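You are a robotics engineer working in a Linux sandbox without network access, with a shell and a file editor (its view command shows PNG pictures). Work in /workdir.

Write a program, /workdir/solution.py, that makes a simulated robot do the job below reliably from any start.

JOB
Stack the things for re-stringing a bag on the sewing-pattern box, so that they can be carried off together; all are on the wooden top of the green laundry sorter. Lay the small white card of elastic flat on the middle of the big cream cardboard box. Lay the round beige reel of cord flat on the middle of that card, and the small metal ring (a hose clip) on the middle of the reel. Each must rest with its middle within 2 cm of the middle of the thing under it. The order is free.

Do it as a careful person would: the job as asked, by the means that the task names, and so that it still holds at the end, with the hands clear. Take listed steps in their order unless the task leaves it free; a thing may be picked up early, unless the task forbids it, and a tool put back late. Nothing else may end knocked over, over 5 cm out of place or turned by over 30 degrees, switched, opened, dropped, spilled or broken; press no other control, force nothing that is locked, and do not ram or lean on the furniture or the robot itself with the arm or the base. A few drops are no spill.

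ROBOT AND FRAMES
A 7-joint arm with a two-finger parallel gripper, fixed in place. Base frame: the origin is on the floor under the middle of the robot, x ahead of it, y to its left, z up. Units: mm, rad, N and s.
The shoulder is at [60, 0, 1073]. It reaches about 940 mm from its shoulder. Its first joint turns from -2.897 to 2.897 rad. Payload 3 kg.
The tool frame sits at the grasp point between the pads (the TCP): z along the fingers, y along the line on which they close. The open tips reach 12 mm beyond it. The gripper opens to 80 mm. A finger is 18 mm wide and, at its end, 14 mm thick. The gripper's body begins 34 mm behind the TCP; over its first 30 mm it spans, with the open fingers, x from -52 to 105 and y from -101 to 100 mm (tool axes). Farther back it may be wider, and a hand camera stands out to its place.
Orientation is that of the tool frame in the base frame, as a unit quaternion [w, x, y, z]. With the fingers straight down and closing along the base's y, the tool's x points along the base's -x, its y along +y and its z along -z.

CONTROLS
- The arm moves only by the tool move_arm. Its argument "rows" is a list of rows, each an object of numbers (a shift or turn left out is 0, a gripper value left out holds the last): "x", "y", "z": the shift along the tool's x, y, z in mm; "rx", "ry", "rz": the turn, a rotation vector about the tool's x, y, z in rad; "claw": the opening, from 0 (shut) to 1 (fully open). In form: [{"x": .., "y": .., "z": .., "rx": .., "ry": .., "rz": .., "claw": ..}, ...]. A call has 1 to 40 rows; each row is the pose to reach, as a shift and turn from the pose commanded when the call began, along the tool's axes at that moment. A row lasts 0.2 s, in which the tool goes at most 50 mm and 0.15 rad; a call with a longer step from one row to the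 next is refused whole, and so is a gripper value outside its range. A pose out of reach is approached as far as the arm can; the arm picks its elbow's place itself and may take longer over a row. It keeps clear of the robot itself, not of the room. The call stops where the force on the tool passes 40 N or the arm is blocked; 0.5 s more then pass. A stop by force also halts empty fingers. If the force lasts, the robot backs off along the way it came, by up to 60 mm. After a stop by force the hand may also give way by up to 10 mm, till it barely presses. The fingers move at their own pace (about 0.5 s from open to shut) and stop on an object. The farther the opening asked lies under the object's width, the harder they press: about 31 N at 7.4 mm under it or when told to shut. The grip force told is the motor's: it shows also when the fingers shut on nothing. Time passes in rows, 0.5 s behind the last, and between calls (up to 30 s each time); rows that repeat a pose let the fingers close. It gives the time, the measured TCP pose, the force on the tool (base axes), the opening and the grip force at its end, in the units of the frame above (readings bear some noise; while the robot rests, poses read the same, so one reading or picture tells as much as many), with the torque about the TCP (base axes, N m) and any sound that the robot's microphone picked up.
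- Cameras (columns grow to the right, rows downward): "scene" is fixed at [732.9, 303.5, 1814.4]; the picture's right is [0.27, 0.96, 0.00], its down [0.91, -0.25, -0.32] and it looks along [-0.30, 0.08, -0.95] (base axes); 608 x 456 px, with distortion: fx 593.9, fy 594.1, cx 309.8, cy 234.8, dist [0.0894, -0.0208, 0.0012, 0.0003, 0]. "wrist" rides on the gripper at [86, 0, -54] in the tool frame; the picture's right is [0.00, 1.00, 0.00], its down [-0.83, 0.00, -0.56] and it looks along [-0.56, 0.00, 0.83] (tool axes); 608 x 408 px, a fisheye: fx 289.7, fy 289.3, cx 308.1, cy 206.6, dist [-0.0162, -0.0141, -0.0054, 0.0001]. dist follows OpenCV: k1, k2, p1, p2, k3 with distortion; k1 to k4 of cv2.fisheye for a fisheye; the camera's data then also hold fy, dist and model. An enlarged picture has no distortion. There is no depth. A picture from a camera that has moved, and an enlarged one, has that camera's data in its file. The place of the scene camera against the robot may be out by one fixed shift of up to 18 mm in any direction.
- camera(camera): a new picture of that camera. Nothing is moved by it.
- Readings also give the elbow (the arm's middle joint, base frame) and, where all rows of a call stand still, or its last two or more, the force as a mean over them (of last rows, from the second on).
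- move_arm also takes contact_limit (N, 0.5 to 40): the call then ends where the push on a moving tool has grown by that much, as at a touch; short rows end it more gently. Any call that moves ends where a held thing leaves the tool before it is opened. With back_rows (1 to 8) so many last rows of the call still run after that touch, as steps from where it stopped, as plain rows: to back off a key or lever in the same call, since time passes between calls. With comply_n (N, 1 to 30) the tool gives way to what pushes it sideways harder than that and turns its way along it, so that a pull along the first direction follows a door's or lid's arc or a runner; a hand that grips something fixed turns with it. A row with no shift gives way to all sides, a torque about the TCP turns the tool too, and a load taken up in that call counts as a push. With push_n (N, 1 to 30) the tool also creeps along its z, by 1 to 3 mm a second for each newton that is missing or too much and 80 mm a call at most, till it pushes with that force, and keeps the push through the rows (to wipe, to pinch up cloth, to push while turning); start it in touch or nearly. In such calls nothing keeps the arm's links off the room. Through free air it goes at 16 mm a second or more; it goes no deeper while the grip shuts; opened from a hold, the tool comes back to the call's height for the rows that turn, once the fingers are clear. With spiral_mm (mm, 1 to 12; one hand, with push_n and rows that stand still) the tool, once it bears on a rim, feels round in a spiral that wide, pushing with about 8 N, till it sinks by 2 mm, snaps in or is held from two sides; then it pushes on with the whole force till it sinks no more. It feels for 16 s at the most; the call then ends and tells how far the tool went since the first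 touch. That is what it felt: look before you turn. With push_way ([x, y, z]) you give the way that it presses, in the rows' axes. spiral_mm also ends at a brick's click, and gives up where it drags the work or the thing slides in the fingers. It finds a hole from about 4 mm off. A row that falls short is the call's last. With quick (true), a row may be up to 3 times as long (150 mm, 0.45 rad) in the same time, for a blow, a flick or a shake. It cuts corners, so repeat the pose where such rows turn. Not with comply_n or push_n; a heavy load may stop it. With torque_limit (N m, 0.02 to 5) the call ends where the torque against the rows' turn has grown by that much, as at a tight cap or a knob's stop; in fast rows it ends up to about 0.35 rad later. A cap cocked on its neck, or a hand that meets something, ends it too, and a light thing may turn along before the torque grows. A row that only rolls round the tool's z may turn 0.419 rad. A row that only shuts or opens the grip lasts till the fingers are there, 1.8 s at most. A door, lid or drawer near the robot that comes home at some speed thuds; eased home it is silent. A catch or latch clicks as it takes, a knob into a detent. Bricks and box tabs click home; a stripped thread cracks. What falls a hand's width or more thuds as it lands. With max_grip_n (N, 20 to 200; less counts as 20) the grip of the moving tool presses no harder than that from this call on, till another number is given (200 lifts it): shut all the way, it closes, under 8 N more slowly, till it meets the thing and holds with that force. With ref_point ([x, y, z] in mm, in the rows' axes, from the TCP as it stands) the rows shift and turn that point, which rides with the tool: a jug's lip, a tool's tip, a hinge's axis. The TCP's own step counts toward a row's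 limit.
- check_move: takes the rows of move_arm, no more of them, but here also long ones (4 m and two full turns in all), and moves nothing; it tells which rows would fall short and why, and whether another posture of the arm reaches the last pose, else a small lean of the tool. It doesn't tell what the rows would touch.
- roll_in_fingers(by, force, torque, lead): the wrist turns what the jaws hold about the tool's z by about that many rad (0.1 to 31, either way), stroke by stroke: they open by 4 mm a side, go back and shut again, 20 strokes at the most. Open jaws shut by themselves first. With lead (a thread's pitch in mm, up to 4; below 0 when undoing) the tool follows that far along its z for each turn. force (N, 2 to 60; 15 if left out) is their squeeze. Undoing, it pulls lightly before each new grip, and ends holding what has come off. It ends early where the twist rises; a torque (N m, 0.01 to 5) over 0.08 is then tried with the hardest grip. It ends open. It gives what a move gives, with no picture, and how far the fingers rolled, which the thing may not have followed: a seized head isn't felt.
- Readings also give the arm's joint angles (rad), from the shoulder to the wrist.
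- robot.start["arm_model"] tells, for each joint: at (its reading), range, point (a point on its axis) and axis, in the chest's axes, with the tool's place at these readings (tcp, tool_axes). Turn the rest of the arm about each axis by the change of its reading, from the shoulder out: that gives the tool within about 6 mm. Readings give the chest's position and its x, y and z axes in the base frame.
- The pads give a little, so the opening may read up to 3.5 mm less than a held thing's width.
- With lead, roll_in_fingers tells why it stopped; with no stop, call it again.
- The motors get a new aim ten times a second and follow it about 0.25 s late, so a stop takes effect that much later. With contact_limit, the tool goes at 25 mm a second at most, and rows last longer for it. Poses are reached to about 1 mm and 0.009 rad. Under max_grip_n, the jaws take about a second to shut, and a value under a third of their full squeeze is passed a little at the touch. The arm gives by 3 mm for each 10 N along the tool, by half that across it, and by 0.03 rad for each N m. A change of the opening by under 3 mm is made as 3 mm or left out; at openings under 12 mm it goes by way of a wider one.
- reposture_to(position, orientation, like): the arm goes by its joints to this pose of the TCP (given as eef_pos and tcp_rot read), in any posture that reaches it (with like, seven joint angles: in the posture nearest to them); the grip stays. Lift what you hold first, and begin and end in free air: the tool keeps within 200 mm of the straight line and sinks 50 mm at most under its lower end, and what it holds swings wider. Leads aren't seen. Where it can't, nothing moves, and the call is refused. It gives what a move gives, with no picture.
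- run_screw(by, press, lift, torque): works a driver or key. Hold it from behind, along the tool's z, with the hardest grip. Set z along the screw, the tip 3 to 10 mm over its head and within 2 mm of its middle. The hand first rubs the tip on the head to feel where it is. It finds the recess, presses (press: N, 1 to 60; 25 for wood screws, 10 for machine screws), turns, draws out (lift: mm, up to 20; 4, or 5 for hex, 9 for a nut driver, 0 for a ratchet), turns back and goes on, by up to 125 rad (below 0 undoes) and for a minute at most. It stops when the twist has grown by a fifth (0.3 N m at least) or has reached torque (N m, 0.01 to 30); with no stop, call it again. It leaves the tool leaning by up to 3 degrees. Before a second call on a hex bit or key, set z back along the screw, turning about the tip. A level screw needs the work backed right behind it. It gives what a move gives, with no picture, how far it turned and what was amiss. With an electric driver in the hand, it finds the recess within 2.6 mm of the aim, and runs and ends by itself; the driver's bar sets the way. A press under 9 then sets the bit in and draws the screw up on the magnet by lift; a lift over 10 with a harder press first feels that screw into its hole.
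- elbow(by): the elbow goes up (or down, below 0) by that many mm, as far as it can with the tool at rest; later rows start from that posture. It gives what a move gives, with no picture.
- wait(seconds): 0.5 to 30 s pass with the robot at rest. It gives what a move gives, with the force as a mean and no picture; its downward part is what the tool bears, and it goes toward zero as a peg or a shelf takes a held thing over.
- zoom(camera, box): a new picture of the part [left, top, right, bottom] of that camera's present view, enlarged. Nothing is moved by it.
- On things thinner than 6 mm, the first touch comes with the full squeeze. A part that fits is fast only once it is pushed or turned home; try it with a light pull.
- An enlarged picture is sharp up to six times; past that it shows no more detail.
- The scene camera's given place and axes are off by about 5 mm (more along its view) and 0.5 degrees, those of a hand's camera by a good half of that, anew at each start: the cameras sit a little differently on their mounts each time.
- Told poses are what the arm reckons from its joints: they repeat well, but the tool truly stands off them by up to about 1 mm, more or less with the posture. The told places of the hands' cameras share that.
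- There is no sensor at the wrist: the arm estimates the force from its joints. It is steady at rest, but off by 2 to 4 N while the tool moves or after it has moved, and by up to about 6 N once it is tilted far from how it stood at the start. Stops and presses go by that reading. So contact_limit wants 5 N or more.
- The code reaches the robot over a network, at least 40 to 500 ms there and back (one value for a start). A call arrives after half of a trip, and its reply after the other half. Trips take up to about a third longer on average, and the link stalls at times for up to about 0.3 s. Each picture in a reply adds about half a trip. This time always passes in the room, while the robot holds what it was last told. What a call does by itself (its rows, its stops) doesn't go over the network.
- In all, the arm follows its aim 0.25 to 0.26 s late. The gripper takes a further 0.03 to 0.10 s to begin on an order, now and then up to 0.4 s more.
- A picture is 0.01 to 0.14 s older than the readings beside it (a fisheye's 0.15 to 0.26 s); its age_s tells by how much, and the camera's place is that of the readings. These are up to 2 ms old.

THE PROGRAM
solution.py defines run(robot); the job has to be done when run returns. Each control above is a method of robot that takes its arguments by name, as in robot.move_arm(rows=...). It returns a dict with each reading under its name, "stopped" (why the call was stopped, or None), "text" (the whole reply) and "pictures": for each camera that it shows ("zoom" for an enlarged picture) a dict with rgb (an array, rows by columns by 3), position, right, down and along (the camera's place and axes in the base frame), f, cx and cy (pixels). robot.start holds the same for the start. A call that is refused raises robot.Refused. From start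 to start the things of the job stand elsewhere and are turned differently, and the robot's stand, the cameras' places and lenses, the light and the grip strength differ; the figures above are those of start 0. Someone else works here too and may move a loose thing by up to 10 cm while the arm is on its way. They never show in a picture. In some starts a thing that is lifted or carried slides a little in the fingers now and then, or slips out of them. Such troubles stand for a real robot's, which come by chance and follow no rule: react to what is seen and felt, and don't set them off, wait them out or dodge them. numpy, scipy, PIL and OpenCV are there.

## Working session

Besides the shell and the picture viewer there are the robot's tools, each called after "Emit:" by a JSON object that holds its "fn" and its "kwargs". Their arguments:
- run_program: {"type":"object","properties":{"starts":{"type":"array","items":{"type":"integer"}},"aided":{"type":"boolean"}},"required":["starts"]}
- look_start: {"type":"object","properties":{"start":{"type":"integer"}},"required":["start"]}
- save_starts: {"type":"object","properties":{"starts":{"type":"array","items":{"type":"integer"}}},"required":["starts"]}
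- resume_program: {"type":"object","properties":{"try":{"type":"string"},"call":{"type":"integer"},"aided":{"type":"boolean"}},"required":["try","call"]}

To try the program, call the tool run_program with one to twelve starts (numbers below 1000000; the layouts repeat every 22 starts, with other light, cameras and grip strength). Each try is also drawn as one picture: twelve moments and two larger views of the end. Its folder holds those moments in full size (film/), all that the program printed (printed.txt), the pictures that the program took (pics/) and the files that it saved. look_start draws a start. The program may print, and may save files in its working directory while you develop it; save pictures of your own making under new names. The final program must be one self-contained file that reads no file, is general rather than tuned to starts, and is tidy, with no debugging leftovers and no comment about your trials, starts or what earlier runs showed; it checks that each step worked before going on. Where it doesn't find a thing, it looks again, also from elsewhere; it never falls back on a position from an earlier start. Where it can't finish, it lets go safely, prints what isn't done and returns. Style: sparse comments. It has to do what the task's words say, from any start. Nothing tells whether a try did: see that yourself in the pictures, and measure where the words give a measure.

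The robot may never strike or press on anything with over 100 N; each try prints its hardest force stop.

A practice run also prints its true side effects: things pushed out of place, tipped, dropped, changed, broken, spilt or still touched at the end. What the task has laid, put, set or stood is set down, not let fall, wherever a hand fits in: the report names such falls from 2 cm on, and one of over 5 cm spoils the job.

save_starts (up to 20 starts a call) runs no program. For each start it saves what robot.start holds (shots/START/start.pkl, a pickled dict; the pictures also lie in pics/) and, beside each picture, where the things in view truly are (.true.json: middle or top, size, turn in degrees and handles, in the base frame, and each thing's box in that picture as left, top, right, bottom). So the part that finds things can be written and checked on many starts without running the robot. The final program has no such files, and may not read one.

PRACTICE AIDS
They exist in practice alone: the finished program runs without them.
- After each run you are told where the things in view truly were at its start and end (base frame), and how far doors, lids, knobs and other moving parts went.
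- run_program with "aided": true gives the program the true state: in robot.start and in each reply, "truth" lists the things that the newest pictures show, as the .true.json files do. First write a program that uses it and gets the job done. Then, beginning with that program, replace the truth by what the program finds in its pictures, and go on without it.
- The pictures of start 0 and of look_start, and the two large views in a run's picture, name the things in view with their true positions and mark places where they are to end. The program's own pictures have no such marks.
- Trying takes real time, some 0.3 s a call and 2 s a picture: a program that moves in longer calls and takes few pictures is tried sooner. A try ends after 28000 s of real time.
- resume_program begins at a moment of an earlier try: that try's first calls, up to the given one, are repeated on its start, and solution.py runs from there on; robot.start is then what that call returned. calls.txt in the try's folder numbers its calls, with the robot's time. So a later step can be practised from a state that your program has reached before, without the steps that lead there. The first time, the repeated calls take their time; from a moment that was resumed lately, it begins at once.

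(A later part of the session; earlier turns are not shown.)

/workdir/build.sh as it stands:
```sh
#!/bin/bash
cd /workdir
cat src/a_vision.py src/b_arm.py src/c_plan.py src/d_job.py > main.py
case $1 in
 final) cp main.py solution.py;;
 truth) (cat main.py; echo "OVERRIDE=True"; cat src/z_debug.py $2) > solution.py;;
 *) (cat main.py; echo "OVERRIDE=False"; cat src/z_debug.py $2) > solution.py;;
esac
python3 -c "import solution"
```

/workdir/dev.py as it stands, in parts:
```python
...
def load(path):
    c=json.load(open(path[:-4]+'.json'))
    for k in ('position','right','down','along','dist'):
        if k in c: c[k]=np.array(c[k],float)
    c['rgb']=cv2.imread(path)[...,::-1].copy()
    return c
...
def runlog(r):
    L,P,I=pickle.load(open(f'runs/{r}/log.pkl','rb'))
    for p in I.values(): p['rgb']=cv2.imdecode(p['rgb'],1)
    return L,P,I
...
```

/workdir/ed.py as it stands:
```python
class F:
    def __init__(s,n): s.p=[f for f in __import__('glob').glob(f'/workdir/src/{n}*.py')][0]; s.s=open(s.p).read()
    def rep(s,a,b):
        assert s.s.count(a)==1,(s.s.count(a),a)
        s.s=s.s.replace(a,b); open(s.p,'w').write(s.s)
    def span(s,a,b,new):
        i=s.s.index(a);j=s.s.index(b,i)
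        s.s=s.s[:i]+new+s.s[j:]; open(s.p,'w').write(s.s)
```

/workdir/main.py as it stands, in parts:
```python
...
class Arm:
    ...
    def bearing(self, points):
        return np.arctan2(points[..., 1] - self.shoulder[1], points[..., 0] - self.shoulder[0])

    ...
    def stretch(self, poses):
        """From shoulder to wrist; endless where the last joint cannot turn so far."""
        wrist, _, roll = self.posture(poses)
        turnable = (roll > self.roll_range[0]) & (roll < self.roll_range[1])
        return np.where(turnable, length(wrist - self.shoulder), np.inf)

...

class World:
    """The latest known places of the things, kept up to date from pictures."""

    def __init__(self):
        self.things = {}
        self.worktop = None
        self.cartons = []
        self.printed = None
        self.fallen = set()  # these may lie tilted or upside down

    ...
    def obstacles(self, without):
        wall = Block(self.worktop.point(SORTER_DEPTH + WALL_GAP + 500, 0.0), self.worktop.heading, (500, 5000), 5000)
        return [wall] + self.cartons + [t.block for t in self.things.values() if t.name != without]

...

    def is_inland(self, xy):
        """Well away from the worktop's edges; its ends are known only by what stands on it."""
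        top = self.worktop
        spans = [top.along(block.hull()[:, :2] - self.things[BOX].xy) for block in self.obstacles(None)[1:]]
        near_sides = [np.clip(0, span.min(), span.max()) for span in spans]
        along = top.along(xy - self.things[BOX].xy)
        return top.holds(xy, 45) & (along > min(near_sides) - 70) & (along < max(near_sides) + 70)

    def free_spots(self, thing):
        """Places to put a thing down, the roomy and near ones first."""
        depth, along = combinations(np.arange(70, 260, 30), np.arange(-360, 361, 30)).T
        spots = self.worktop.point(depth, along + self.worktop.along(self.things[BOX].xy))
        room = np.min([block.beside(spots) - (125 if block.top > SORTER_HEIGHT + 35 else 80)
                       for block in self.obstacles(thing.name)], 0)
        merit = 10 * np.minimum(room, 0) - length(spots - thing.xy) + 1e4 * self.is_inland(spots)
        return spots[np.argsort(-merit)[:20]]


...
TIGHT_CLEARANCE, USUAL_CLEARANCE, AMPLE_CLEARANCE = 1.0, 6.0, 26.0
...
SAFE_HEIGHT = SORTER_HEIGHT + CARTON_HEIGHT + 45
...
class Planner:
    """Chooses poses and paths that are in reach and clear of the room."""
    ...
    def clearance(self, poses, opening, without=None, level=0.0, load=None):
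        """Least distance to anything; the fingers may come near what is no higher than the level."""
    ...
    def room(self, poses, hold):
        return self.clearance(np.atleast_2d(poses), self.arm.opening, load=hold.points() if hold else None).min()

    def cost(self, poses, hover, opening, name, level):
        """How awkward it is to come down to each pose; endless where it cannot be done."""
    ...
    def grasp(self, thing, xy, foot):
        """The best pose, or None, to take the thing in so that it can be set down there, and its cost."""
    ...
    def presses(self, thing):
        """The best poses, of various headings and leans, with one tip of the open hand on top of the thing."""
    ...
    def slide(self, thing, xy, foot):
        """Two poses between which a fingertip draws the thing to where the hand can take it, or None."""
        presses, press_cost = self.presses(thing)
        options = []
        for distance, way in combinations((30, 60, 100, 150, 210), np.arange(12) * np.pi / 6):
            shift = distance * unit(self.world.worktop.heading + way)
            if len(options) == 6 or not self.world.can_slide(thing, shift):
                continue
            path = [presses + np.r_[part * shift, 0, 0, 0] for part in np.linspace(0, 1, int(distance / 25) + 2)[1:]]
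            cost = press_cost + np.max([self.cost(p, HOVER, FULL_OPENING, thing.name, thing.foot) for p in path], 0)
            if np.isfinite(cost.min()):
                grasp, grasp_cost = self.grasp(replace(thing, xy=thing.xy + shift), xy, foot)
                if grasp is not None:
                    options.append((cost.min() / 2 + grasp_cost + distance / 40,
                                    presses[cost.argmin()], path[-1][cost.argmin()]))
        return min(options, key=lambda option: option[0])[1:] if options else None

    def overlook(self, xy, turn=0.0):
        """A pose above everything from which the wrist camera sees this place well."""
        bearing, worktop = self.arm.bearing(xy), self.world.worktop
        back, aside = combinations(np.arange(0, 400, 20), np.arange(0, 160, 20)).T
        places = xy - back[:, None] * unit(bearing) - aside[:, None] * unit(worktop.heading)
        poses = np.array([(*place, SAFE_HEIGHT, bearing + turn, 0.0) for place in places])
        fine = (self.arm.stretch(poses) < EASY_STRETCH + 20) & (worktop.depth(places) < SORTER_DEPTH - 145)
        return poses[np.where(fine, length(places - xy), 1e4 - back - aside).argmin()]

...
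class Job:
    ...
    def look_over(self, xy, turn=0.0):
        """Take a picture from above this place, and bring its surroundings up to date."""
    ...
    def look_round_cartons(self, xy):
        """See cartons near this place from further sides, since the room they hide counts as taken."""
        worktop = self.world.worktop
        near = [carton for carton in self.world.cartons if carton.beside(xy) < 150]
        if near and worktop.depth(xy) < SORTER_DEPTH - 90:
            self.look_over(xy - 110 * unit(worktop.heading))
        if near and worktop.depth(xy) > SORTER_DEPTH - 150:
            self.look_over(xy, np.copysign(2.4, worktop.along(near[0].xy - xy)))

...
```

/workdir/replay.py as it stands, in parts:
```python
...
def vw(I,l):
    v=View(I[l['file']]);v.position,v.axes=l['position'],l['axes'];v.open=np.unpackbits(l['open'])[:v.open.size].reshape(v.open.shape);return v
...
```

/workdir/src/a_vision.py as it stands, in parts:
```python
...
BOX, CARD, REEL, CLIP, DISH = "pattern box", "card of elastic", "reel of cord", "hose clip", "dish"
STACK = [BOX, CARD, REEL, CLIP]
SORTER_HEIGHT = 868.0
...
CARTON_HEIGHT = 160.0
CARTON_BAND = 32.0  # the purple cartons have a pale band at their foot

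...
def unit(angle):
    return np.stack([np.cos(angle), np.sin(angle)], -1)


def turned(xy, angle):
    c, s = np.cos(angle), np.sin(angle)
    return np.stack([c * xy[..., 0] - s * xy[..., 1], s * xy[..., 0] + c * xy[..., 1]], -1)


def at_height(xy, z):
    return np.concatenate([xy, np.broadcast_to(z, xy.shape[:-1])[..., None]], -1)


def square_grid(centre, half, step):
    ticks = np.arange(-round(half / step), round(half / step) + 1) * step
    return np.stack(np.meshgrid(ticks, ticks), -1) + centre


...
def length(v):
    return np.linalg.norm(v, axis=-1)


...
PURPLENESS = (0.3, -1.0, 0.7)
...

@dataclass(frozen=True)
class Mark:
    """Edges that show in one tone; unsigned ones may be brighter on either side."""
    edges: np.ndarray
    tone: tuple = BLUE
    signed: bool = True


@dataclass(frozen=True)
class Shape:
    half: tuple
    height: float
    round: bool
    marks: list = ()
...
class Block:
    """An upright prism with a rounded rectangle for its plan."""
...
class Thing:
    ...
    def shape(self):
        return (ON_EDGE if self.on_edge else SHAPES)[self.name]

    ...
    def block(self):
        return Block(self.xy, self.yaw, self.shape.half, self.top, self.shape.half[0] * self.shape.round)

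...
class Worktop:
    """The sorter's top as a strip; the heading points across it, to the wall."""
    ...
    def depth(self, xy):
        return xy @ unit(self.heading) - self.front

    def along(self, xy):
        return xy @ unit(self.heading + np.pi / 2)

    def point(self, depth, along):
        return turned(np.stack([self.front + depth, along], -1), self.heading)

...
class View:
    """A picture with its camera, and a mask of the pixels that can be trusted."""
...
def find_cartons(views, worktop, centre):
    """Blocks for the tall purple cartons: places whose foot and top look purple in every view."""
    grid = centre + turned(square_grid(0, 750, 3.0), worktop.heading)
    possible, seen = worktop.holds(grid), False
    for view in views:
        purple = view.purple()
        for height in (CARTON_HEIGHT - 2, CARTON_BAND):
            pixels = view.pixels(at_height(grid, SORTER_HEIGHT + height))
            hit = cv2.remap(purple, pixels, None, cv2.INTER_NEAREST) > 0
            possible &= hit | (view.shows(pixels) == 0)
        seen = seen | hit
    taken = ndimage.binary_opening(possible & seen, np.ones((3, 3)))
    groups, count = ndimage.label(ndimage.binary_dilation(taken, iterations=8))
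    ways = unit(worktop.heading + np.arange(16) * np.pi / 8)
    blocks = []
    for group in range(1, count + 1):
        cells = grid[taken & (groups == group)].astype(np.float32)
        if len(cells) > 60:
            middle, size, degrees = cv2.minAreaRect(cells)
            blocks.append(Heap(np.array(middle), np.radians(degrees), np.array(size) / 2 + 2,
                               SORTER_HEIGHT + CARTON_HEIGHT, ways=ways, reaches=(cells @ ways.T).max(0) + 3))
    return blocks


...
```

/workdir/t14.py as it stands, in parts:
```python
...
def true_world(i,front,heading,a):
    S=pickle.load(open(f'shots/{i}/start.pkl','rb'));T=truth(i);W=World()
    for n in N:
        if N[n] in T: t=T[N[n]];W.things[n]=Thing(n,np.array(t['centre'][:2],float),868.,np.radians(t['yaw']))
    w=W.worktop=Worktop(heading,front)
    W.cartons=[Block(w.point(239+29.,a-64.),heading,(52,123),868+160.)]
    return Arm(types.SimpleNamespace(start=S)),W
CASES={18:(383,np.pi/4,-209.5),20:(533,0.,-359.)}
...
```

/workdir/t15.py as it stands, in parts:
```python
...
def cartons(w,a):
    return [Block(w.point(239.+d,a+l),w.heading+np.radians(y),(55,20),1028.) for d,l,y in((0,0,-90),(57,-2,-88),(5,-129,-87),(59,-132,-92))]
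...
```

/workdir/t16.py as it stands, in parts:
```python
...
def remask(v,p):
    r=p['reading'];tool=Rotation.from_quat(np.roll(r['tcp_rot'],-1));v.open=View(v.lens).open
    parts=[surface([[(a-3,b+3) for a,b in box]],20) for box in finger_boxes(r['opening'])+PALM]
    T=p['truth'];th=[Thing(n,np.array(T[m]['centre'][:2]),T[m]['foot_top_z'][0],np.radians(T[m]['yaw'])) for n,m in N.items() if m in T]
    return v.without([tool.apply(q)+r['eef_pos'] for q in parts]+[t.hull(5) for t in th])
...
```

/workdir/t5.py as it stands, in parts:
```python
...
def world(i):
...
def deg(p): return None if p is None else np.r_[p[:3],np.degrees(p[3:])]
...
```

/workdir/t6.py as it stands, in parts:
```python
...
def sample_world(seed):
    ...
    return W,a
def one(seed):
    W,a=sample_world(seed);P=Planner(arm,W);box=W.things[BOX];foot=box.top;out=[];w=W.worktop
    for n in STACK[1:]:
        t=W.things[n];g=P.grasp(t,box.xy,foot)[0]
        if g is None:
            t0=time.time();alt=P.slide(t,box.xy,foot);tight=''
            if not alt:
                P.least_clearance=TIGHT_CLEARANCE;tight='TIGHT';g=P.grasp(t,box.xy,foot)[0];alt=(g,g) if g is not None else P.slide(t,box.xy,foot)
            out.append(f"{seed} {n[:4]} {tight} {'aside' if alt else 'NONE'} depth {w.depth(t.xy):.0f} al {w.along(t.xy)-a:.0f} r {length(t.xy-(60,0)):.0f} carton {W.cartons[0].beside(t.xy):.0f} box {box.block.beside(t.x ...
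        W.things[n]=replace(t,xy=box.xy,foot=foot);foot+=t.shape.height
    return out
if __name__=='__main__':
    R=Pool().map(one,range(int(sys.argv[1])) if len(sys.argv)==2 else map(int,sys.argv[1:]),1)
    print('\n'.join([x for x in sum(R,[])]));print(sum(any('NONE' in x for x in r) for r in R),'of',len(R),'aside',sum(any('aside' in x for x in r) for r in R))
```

View /workdir/pics/a.png

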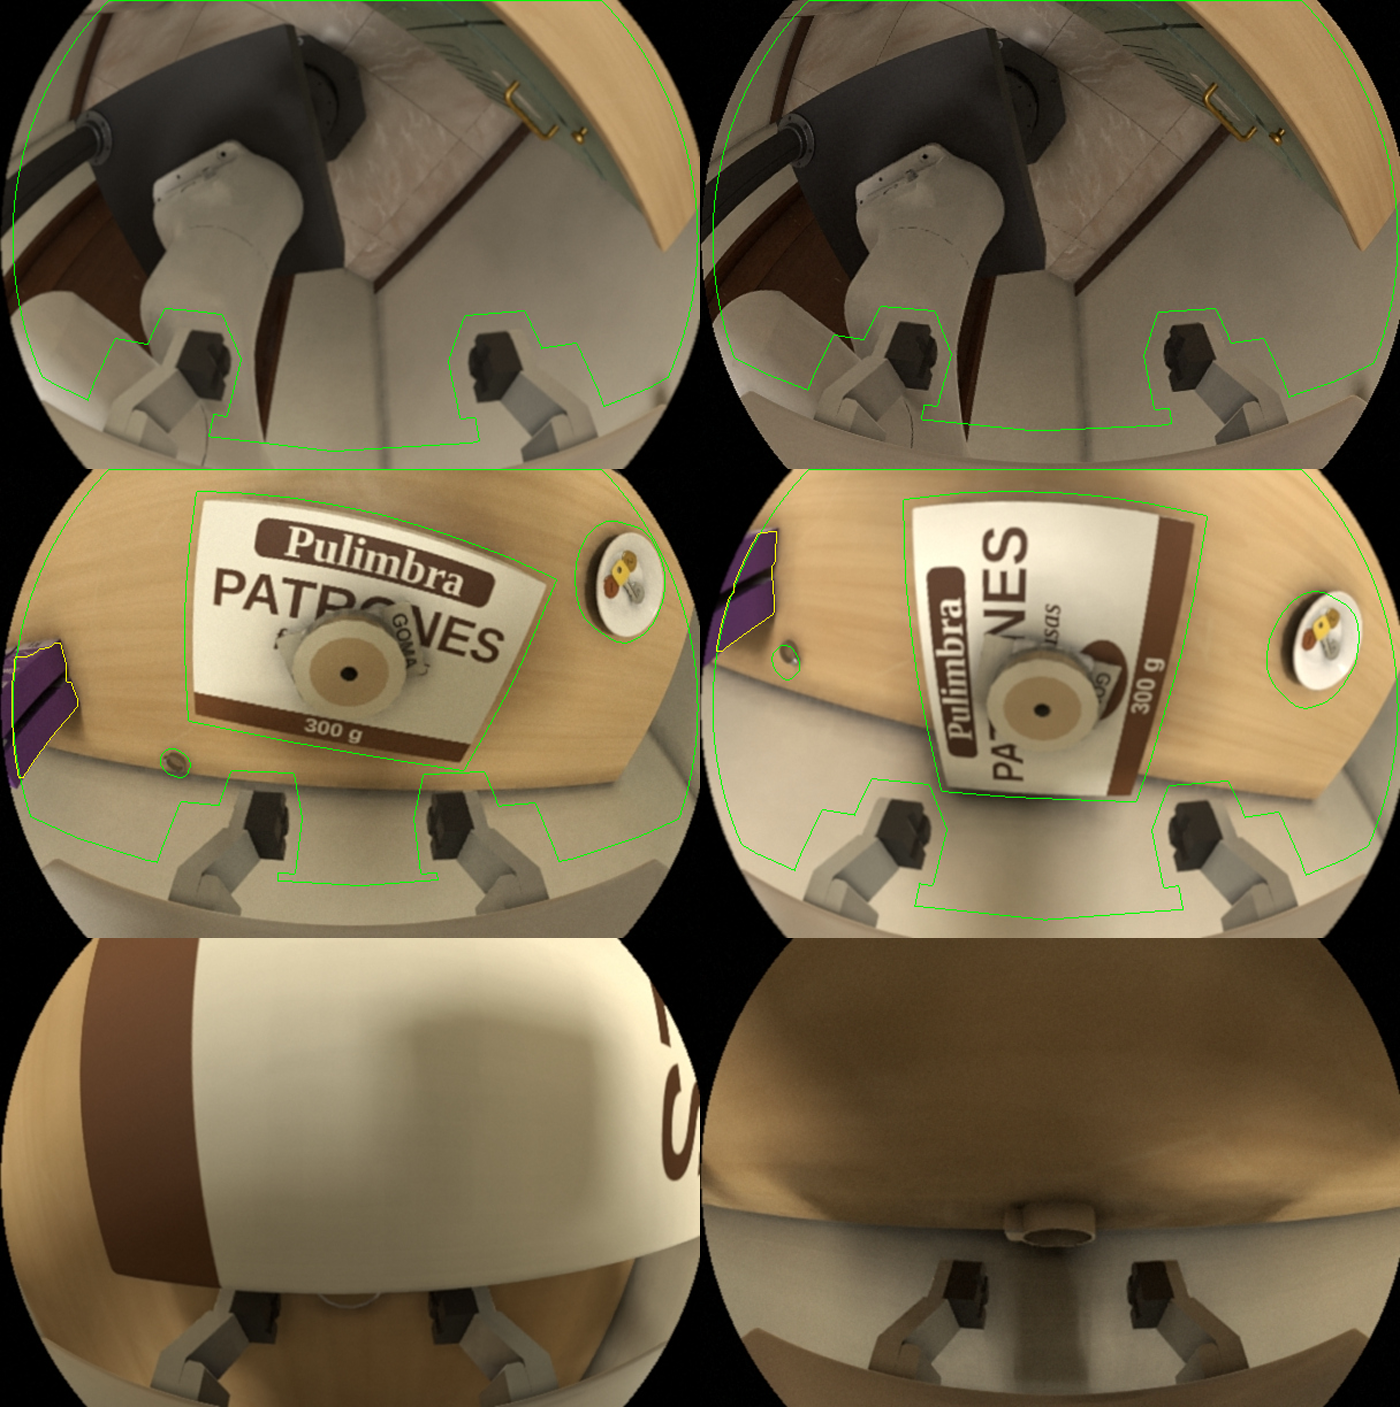

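```bash
cd /workdir && python3 - <<'E'
from ed import F
f=F('a_')
f.span('''@dataclass
class Heap(Block):''','''@dataclass
class Thing:''','''@dataclass
class Heap(Block):
    """A block that fills only a part of its rectangle, given by the distances to that part on a grid."""
    grid: np.ndarray = None
    gaps: np.ndarray = None

    def beside(self, xy):
        origin = self.grid[0, 0]
        cells = (xy - origin).reshape(-1, 2) @ np.linalg.inv([self.grid[1, 0] - origin, self.grid[0, 1] - origin])
        return ndimage.map_coordinates(self.gaps, cells.T, order=1, mode="nearest").reshape(xy.shape[:-1])


''')
f.span('''    ways = unit(worktop.heading''','''    return blocks
''','''    blocks = []
    for group in range(1, count + 1):
        plan = ndimage.grey_closing(taken & (groups == group), 21)
        if (plan & taken).sum() > 60:
            middle, size, degrees = cv2.minAreaRect(grid[plan].astype(np.float32))
            gaps = step * (ndimage.distance_transform_edt(~plan) - ndimage.distance_transform_edt(plan) - 1)
            blocks.append(Heap(np.array(middle), np.radians(degrees), np.array(size) / 2 + step,
                               SORTER_HEIGHT + CARTON_HEIGHT, grid=grid, gaps=gaps))
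''')
f.rep('''    grid = centre + turned(square_grid(0, 750, 3.0), worktop.heading)
''','''    step = 3.0
    grid = centre + turned(square_grid(0, 750, step), worktop.heading)
''')
f.rep('CARTON_BAND = 32.0','CARTON_BAND = 30.0')
f=F('c_')
f.rep('''        poses = np.array([(*place, SAFE_HEIGHT, bearing + turn, 0.0) for place in places])
''','''        most, least = self.arm.bearing(places) - (self.arm.roll_range + (0.05, -0.05))[:, None]
        poses = np.column_stack([at_height(places, SAFE_HEIGHT), np.clip(bearing + turn, least, most), 0 * back])
''')
f=F('d_')
f.rep("self.look_over(xy, np.copysign(2.4, worktop.along(near[0].xy - xy)))","self.look_over(xy, np.pi - np.copysign(0.5, worktop.along(near[0].xy - xy)))")
E
./build.sh dev; python3 - <<'E'
from t14 import *
arm,W=true_world(18,*CASES[18]);print(arm.roll_range);P=Planner(arm,W)
for t in(0,1.2,-1.2,-2.4,np.pi+.5):
    p=P.overlook(W.things[CLIP].xy,t);print(deg(p),W.worktop.depth(p[:2]),arm.stretch(p[None]))
E
python3 t16.py 033_start18:7 033_start18:8 033_start18:-1 033_start40:8 033_start40:-1 033_start20:-3 033_start20:4 033_start14:4 032_start4:6
```

```text
[-3.3  1.8]
[ 544.8  359.3 1073.    37.3    0. ] 256.28752463844353 [555.3]
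[ 544.8  359.3 1073.   106.1    0. ] 256.28752463844353 [555.3]
[ 544.8  359.3 1073.   -31.5    0. ] 256.28752463844353 [555.3]
[ 544.8  359.3 1073.   -62.4    0. ] 256.28752463844353 [555.3]
[ 544.8  359.3 1073.   225.5    0. ] 256.28752463844353 [555.3]
```

View /workdir/pics/a.png

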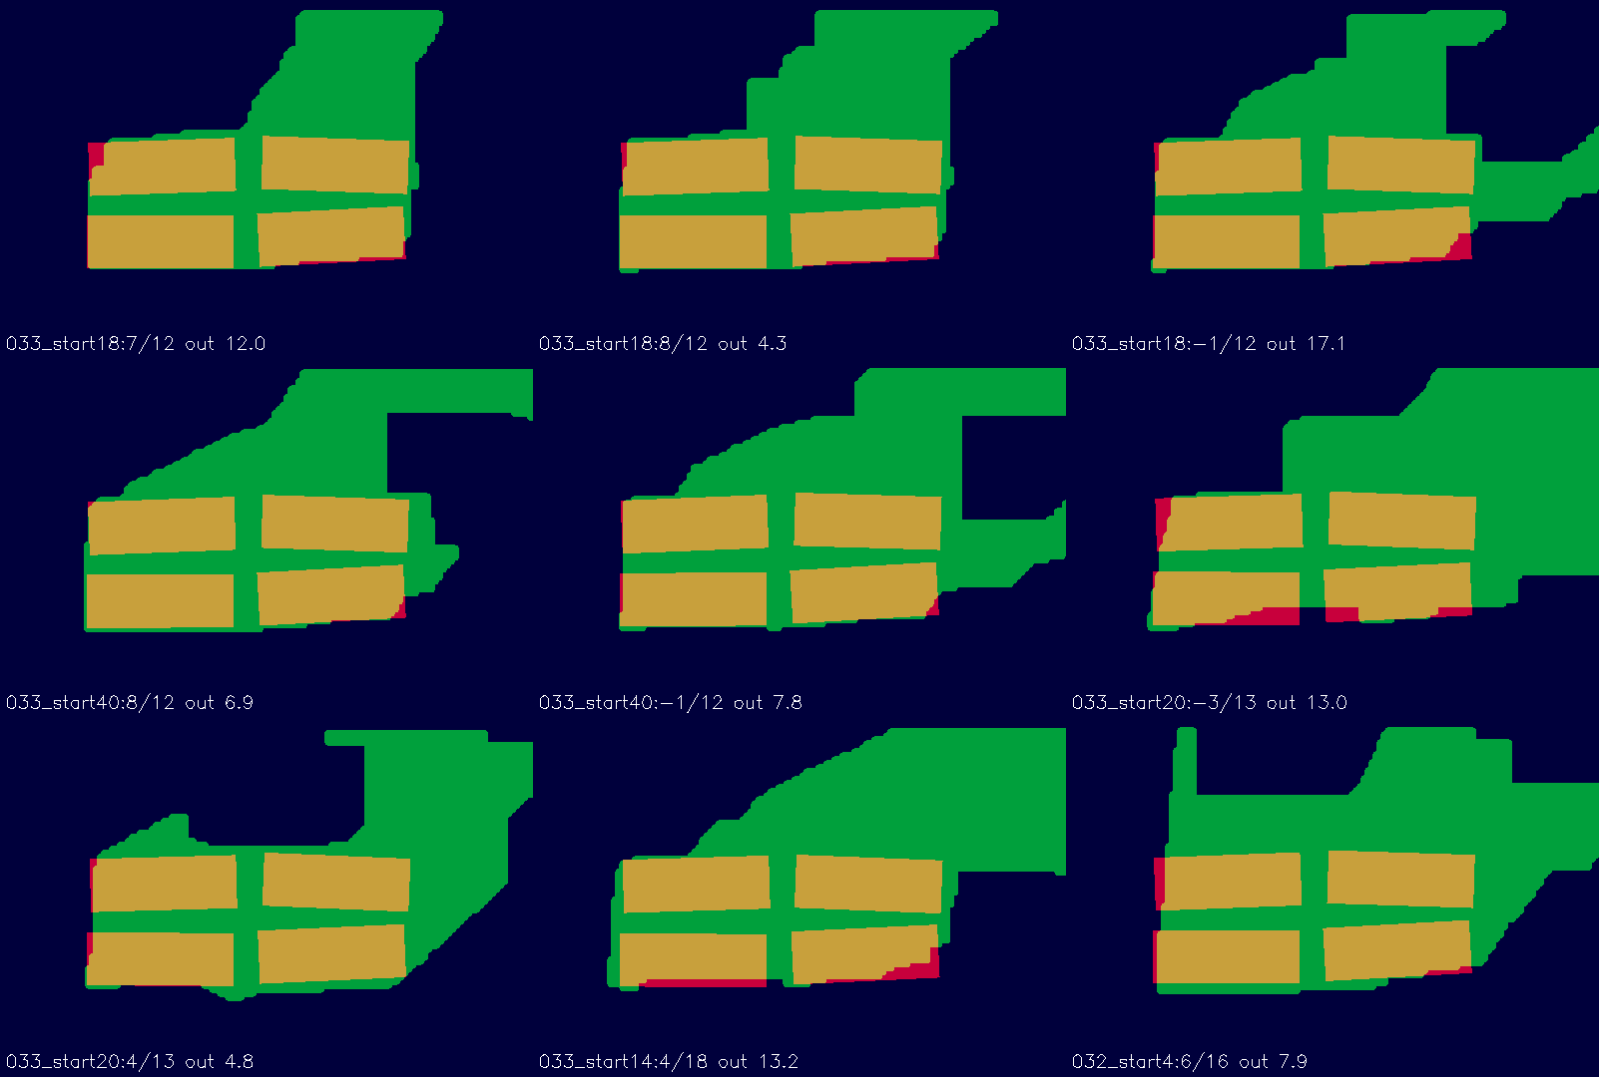

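```bash
cd /workdir && cat > t18.py <<'E'
from t16 import *
def mk(weak,reach):
    def purple(self):
        tone=self.tone(PURPLENESS,1.2)
        clear=ndimage.maximum_filter(ndimage.minimum_filter((tone>0.25)&self.open,3),reach)
        mask=clear&(tone>weak)
        for operation,size in((cv2.MORPH_CLOSE,15),(cv2.MORPH_DILATE,3)):
            mask=cv2.morphologyEx(mask,operation,np.ones((size,size),np.uint8))
        return mask
    return purple
D=[]
for r in sorted(glob.glob('runs/03[23]_*')):
    r=r[5:];L,P,I=runlog(r);C,PUR=pickle.load(open(f'runs/{r}/cartons.pkl','rb'))
    for c in C[3::2]:
        D.append((r,[remask(vw(I,v),[p for p in P if p['file']==v['file']][0]) for v in c['views']],Worktop(**c['worktop']),c['centre'],PUR))
for name,f in(('old',View.purple),('.15/21',mk(.15,21)),('.08/15',mk(.08,15)),('.08/27',mk(.08,27)),('0/15',mk(0.,15))):
    View.purple=f;R=[]
    for r,V,w,c,PUR in D:
        B=find_cartons(V,w,c);a=max(w.along(np.array(t['centre'][:2])) for t in PUR);d=min(w.depth(np.array(t['centre'][:2])) for t in PUR)
        end=w.point(d+np.r_[-20:20:8j,37:77:8j],np.full(16,a+54.));fr=w.point(np.full(16,d-19.),a+np.r_[54:-150:16j])
        e,g=[np.min([b.beside(x) for b in B],0) for x in(end,fr)];R.append((e.max(),e.min(),g.max(),g.min()))
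    R=np.array(R);print(name,len(R),'end out',np.percentile(R[:,0],[50,90,100]),'over',np.percentile(-R[:,1],[50,90,100]),'front out',np.percentile(R[:,2],[50,90,100]),'over',np.percentile(-R[:,3],[50,90,100]))
E
time python3 t18.py
```

```text
old 44 end out [ 4.87 12.65 14.47] over [ 4.97 15.32 22.91] front out [ 4.67 11.63 18.64] over [ 7.38 13.03 14.46]
.15/21 44 end out [1.67 4.64 7.54] over [ 8.62 17.33 22.91] front out [0.72 4.38 4.45] over [ 8.43 13.5  17.39]
.08/15 44 end out [1.49 3.83 4.9 ] over [ 9.56 17.36 25.73] front out [0.25 3.04 4.64] over [ 8.52 15.21 17.64]
.08/27 44 end out [1.08 3.34 4.9 ] over [10.15 17.36 25.73] front out [0.25 1.64 4.04] over [ 8.75 15.21 17.64]
0/15 44 end out [0.54 3.38 4.06] over [ 9.86 20.12 25.73] front out [-2.63  1.45  4.64] over [11.22 17.67 18.64]
real	0m46.224s
user	0m42.340s
sys	0m4.027s
```

```bash
cd /workdir && python3 - <<'E'
from ed import F
f=F('a_')
f.span('''    def purple(self):''','''            mask = cv2.morphologyEx''','''    def purple(self):
        """What is clearly purple, and what is faintly so right beside that."""
        tone = self.tone(PURPLENESS, 1.2)
        mask = ndimage.maximum_filter(ndimage.minimum_filter((tone > 0.25) & self.open, 3), 21) & (tone > 0.1)
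        for operation, size in ((cv2.MORPH_CLOSE, 15), (cv2.MORPH_DILATE, 3)):
''')
f=F('z_')
f.rep('''_sf=Job.slide_free''','''_ps=Planner.slide
def _pslide(s,thing,*a):
    t0=time.time(); r=_ps(s,thing,*a)
    if r:
        c=s.clearance(np.array(r),80,thing.name,thing.foot); keep=s.world.cartons
        s.world.cartons=[Block(np.array(t['centre'][:2]),np.radians(t['yaw']),(55,20),1028) for t in _PUR.values()]
        print('plan',np.degrees(r[0][3:]-(s.world.worktop.heading,0)),turned((r[1]-r[0])[:2],-s.world.worktop.heading),'clear',c,'true',s.clearance(np.array(r),80,thing.name,thing.foot),round(time.time()-t0),'s'); s.world.cartons=keep
    return r
Planner.slide=_pslide
_sf=Job.slide_free''')
E
./build.sh dev
```

```text
(no output)
```

Emit:
{"fn": "run_program", "kwargs": {"starts": [18,40,62,84], "aided": true}}

```text
start 18: the program ran to its end; ended at 286 s after 113 calls; force stops 0; side effects: none; picture: runs/034_start18/film.png
truly, at the start (base frame, mm): elastic card middle [493.0, 199.0, 873.0], turned 45.0 degrees; pattern box middle [378.0, 569.0, 903.0], turned -123.0 degrees; cord reel middle [263.0, 351.0, 878.0], turned 152.0 degrees; large hose clip middle [619.0, 426.0, 872.0], turned 91.0 degrees; coin middle [106.0, 667.0, 877.0], turned 75.0 degrees; door key middle [123.0, 683.0, 880.0], turned 105.0 degrees; trinket dish middle [123.0, 683.0, 880.0], turned 75.0 degrees; coin middle [145.0, 677.0, 877.0], turned 155.0 degrees; coin middle [112.0, 703.0, 879.0], turned 114.0 degrees
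truly, at the end (base frame, mm): elastic card middle [377.0, 568.0, 943.0], turned 45.0 degrees; pattern box middle [378.0, 569.0, 903.0], turned -123.0 degrees; cord reel middle [377.0, 569.0, 958.0], turned 152.0 degrees; large hose clip middle [377.0, 569.0, 972.0], turned 92.0 degrees; coin middle [145.0, 677.0, 877.0], turned 155.0 degrees; door key middle [123.0, 683.0, 880.0], turned 105.0 degrees; trinket dish middle [123.0, 683.0, 880.0], turned 75.0 degrees; coin middle [106.0, 667.0, 877.0], turned 75.0 degrees; coin middle [112.0, 703.0, 879.0], turned 114.0 degrees; sorter middle drawer middle [336.0, 407.0, 751.0], slid to 0.0 (shut 0.0, open 257.0); colour catcher box middle [588.0, 292.0, 948.0], turned -45.0 degrees; colour catcher box middle [629.0, 331.0, 948.0], turned -43.0 degrees
truly, parts that move: sorter middle drawer slides from 0 (shut) to 257 (open) mm: 0 at the start, 0 to 0 on the way, 0 at the end; sorter left drawer slides from 0 (shut) to 257 (open) mm: 0 at the start, 0 to 0 on the way, 0 at the end; sorter right drawer slides from 0 (shut) to 257 (open) mm: 0 at the start, 0 to 0 on the way, 0 at the end
slide hose clip [618.8 428.2]
Trying again: the hose clip lies in a tight place.
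slide hose clip [618.7 428.5]
plan [10.  0.] [ 0. 30.] clear [8.1 8.1] true [8.1 8.1] 19 s
moved 79 hose clip [601.0, 446.0, 872.0] 91.0 tilt 0
slid to [599.3 448.7]
Done: the card, the reel and the hose clip are stacked on the box.

start 40: the program ran to its end; ended at 383 s after 169 calls; force stops 0; side effects: none; picture: runs/034_start40/film.png
truly, at the start (base frame, mm): elastic card middle [493.0, 199.0, 873.0], turned 45.0 degrees; pattern box middle [378.0, 569.0, 903.0], turned -123.0 degrees; cord reel middle [263.0, 351.0, 878.0], turned 152.0 degrees; large hose clip middle [619.0, 426.0, 872.0], turned 91.0 degrees; colour catcher box middle [588.0, 292.0, 948.0], turned -45.0 degrees; colour catcher box middle [629.0, 331.0, 948.0], turned -43.0 degrees; colour catcher box middle [682.0, 204.0, 948.0], turned -42.0 degrees; colour catcher box middle [722.0, 240.0, 948.0], turned -47.0 degrees
truly, at the end (base frame, mm): elastic card middle [376.0, 568.0, 943.0], turned 49.0 degrees; pattern box middle [378.0, 569.0, 903.0], turned -123.0 degrees; cord reel middle [377.0, 570.0, 958.0], turned 152.0 degrees; large hose clip middle [377.0, 569.0, 972.0], turned 92.0 degrees; coin middle [145.0, 677.0, 877.0], turned 155.0 degrees; door key middle [123.0, 683.0, 880.0], turned 105.0 degrees; trinket dish middle [123.0, 683.0, 880.0], turned 75.0 degrees; coin middle [106.0, 667.0, 877.0], turned 75.0 degrees; coin middle [112.0, 703.0, 879.0], turned 114.0 degrees; colour catcher box middle [588.0, 292.0, 948.0], turned -45.0 degrees; colour catcher box middle [629.0, 331.0, 948.0], turned -43.0 degrees
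truly, parts that move: sorter middle drawer slides from 0 (shut) to 257 (open) mm: 0 at the start, 0 to 0 on the way, 0 at the end; sorter left drawer slides from 0 (shut) to 257 (open) mm: 0 at the start, 0 to 0 on the way, 0 at the end; sorter right drawer slides from 0 (shut) to 257 (open) mm: 0 at the start, 0 to 0 on the way, 0 at the end
moved 13 stic card [578.0, 214.0, 873.0] 41.0 tilt 0
Trying again: the card of elastic does not show where it was.
Trying again: the card of elastic does not show where it was.
Trying again: the card of elastic is not in the fingers.
Trying again: the card of elastic is not in the fingers.
slide hose clip [620.2 425.5]
Trying again: the hose clip lies in a tight place.
slide hose clip [620.4 426.2]
plan [10.  0.] [ 0. 30.] clear [7.9 7.9] true [7.9 7.9] 18 s
moved 134 hose clip [601.0, 446.0, 872.0] 92.0 tilt 0
slid to [600.1 447. ]
Done: the card, the reel and the hose clip are stacked on the box.

start 62: the program ran to its end; ended at 261 s after 113 calls; force stops 0; side effects: none; picture: runs/034_start62/film.png
truly, at the start (base frame, mm): elastic card middle [493.0, 199.0, 873.0], turned 45.0 degrees; pattern box middle [378.0, 568.0, 903.0], turned -123.0 degrees; cord reel middle [263.0, 351.0, 878.0], turned 152.0 degrees; large hose clip middle [619.0, 426.0, 872.0], turned 91.0 degrees; colour catcher box middle [588.0, 292.0, 948.0], turned -45.0 degrees; colour catcher box middle [682.0, 204.0, 948.0], turned -42.0 degrees; colour catcher box middle [630.0, 331.0, 948.0], turned -43.0 degrees; colour catcher box middle [722.0, 240.0, 948.0], turned -47.0 degrees; sorter right drawer middle [600.0, 142.0, 751.0], slid to 0.0 (shut 0.0, open 257.0); first airer arm middle [487.0, -430.0, 1142.0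], turned to 0.0 degrees (shut 0.0, open 100.0)
truly, at the end (base frame, mm): elastic card middle [377.0, 569.0, 943.0], turned 45.0 degrees; pattern box middle [378.0, 568.0, 903.0], turned -123.0 degrees; cord reel middle [376.0, 570.0, 958.0], turned 152.0 degrees; large hose clip middle [376.0, 570.0, 972.0], turned 91.0 degrees; coin middle [145.0, 677.0, 877.0], turned 155.0 degrees; door key middle [123.0, 683.0, 880.0], turned 105.0 degrees; trinket dish middle [123.0, 683.0, 880.0], turned 75.0 degrees; coin middle [106.0, 667.0, 877.0], turned 75.0 degrees; sorter middle drawer middle [336.0, 407.0, 751.0], slid to 0.0 (shut 0.0, open 257.0); coin middle [112.0, 703.0, 879.0], turned 114.0 degrees; colour catcher box middle [588.0, 292.0, 948.0], turned -45.0 degrees; colour catcher box middle [630.0, 331.0, 948.0], turned -43.0 degrees; sorter left drawer middle [72.0, 671.0, 751.0], slid to 0.0 (shut 0.0, open 257.0)
truly, parts that move: sorter right drawer slides from 0 (shut) to 257 (open) mm: 0 at the start, 0 to 0 on the way, 0 at the end; first airer arm turns from 0 (shut) to 100 (open) degrees: 0 at the start, 0 to 0 on the way, 0 at the end; sorter middle drawer slides from 0 (shut) to 257 (open) mm: 0 at the start, 0 to 0 on the way, 0 at the end; sorter left drawer slides from 0 (shut) to 257 (open) mm: 0 at the start, 0 to 0 on the way, 0 at the end
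slide hose clip [617.  426.2]
Trying again: the hose clip lies in a tight place.
slide hose clip [617.4 426.3]
plan [10.  0.] [-0. 30.] clear [7.1 7.1] true [7.1 7.1] 19 s
moved 79 hose clip [601.0, 445.0, 872.0] 92.0 tilt 0
slid to [597.1 446.2]
Done: the card, the reel and the hose clip are stacked on the box.

start 84: the program ran to its end; ended at 250 s after 111 calls; force stops 0; side effects: none; picture: runs/034_start84/film.png
truly, at the start (base frame, mm): elastic card middle [493.0, 199.0, 873.0], turned 45.0 degrees; pattern box middle [378.0, 569.0, 903.0], turned -123.0 degrees; cord reel middle [263.0, 351.0, 878.0], turned 152.0 degrees; large hose clip middle [619.0, 426.0, 872.0], turned 91.0 degrees; colour catcher box middle [588.0, 292.0, 948.0], turned -45.0 degrees; colour catcher box middle [682.0, 204.0, 948.0], turned -42.0 degrees; colour catcher box middle [629.0, 331.0, 948.0], turned -43.0 degrees; colour catcher box middle [722.0, 240.0, 948.0], turned -47.0 degrees; sorter right drawer middle [600.0, 142.0, 751.0], slid to 0.0 (shut 0.0, open 257.0)
truly, at the end (base frame, mm): elastic card middle [378.0, 568.0, 943.0], turned 45.0 degrees; pattern box middle [378.0, 569.0, 903.0], turned -123.0 degrees; cord reel middle [378.0, 567.0, 958.0], turned 152.0 degrees; large hose clip middle [378.0, 568.0, 972.0], turned 91.0 degrees; coin middle [145.0, 677.0, 877.0], turned 155.0 degrees; door key middle [123.0, 683.0, 880.0], turned 105.0 degrees; trinket dish middle [123.0, 683.0, 880.0], turned 75.0 degrees; coin middle [106.0, 667.0, 877.0], turned 75.0 degrees; coin middle [112.0, 703.0, 879.0], turned 114.0 degrees; colour catcher box middle [588.0, 292.0, 948.0], turned -45.0 degrees; colour catcher box middle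 [629.0, 331.0, 948.0], turned -43.0 degrees
truly, parts that move: sorter right drawer slides from 0 (shut) to 257 (open) mm: 0 at the start, 0 to 0 on the way, 0 at the end; sorter middle drawer slides from 0 (shut) to 257 (open) mm: 0 at the start, 0 to 0 on the way, 0 at the end; sorter left drawer slides from 0 (shut) to 257 (open) mm: 0 at the start, 0 to 0 on the way, 0 at the end
slide hose clip [617.5 426.5]
Trying again: the hose clip lies in a tight place.
slide hose clip [618.  426.6]
plan [20.  0.] [ 0. 30.] clear [ 9.9 11.4] true [ 9.1 11.4] 21 s
moved 77 hose clip [599.0, 446.0, 872.0] 91.0 tilt 0
slid to [597.5 447.1]
Done: the card, the reel and the hose clip are stacked on the box.
```

```bash
cd /workdir && python3 - <<'E'
from ed import F
f=F('c_')
f.rep('''        """Two poses between which a fingertip draws the thing to where the hand can take it, or None."""''',
'''        """Two poses, or None, between which a fingertip draws the thing to where it can be taken or has more room."""''')
f.rep('''                if grasp is not None:
                    options.append((cost.min() / 2 + grasp_cost + distance / 40,
                                    presses[cost.argmin()], path[-1][cost.argmin()]))
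        return min(options, key=lambda option: option[0])[1:] if options else None
''','''                effort, stroke = cost.min() / 2 + distance / 40, (presses[cost.argmin()], path[-1][cost.argmin()])
                gain = self.world.openness(thing.xy + shift) - self.world.openness(thing.xy)
                if grasp is not None:
                    options.append((effort + grasp_cost, stroke))
                elif gain > 0.2:
                    halfway.append((effort - 10 * gain, stroke))
        return min(options or halfway or [(0, None)], key=lambda option: option[0])[1]
''')
f.rep('''        options = []
''','''        options, halfway = [], []
''')
f.rep('''    def is_inland(self, xy):''','''    def openness(self, xy):
        """Grows with the distance from each tall thing near by."""
        return sum(np.log(np.clip(block.beside(xy), 1, 130)) for block in self.obstacles(None) if block.top > TALL)

    def is_inland(self, xy):''')
f.rep('''(125 if block.top > SORTER_HEIGHT + 35 else 80)
''','''(125 if block.top > TALL else 80)
''')
f.rep('''class World:
''','''TALL = SORTER_HEIGHT + 35  # what reaches higher stands in the palm's way


class World:
''')
s=open('t6.py').read()
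i=s.index('def one(seed)');j=s.index("if __name__")
s=s[:i]+'''def one(seed):
    W,a=sample_world(seed);P=Planner(arm,W);box=W.things[BOX];foot=box.top;out=[];w=W.worktop
    for n in STACK[1:]:
        t0=W.things[n];steps=[]
        for k in range(8):
            t=W.things[n]
            if P.grasp(t,box.xy,foot)[0] is not None: break
            alt=P.slide(t,box.xy,foot)
            if alt: d=(alt[1]-alt[0])[:2];W.things[n]=replace(t,xy=t.xy+d);steps.append(str(turned(d,-w.heading).round()))
            elif P.least_clearance==TIGHT_CLEARANCE: steps.append('NONE');break
            else: P.least_clearance=TIGHT_CLEARANCE;steps.append('TIGHT')
        t=t0
        if steps: out.append((len(steps),f"{seed} {n[:4]} depth {w.depth(t.xy):.0f} al {w.along(t.xy)-a:.0f} r {length(t.xy-(60,0)):.0f} carton {W.cartons[0].beside(t.xy):.0f} box {box.block.beside(t.xy):.0f} {' '.join(steps)}"))
        W.things[n]=replace(t,xy=box.xy,foot=foot);foot+=t.shape.height
    return out
if __name__=='__main__':
    R=Pool().map(one,range(int(sys.argv[1])) if len(sys.argv)==2 else map(int,sys.argv[1:]),1)
    print('\\n'.join([x for k,x in sum(R,[]) if k>1 or 'NONE' in x]));print(sum(any('NONE' in x[1] for x in r) for r in R),'of',len(R),'with steps',sum(bool(r) for r in R))
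'''
open('t6.py','w').write(s)
E
./build.sh dev; time python3 t6.py 200
```

```text
Still running in the background as job /tmp/bash_jobs.1000/53b04fbe5da4 (pid 6376).
```

```bash
cat /tmp/bash_jobs.1000/53b04fbe5da4/std*
```

```text
real	10m4.067s
user	17m38.603s
sys	2m6.230s
26 hose depth 377 al 56 r 855 carton 50 box 306 TIGHT NONE
64 card depth 316 al 473 r 879 carton 416 box 67 TIGHT [-75. 130.]
67 reel depth 363 al 106 r 825 carton 61 box 90 TIGHT NONE
98 hose depth 321 al 171 r 866 carton 114 box 63 TIGHT NONE
118 hose depth 310 al 406 r 861 carton 349 box 40 TIGHT [ 0. 30.] [-30.  52.]
123 hose depth 346 al 507 r 869 carton 451 box 64 TIGHT [-50.  87.]
149 hose depth 361 al 86 r 724 carton 45 box 123 TIGHT [-75. 130.]
165 hose depth 291 al 121 r 719 carton 64 box 35 TIGHT NONE
170 hose depth 343 al 284 r 815 carton 227 box 67 TIGHT [  0. 150.]
186 hose depth 359 al 156 r 827 carton 104 box 93 TIGHT [-30.   0.]
4 of 200 with steps 43
```

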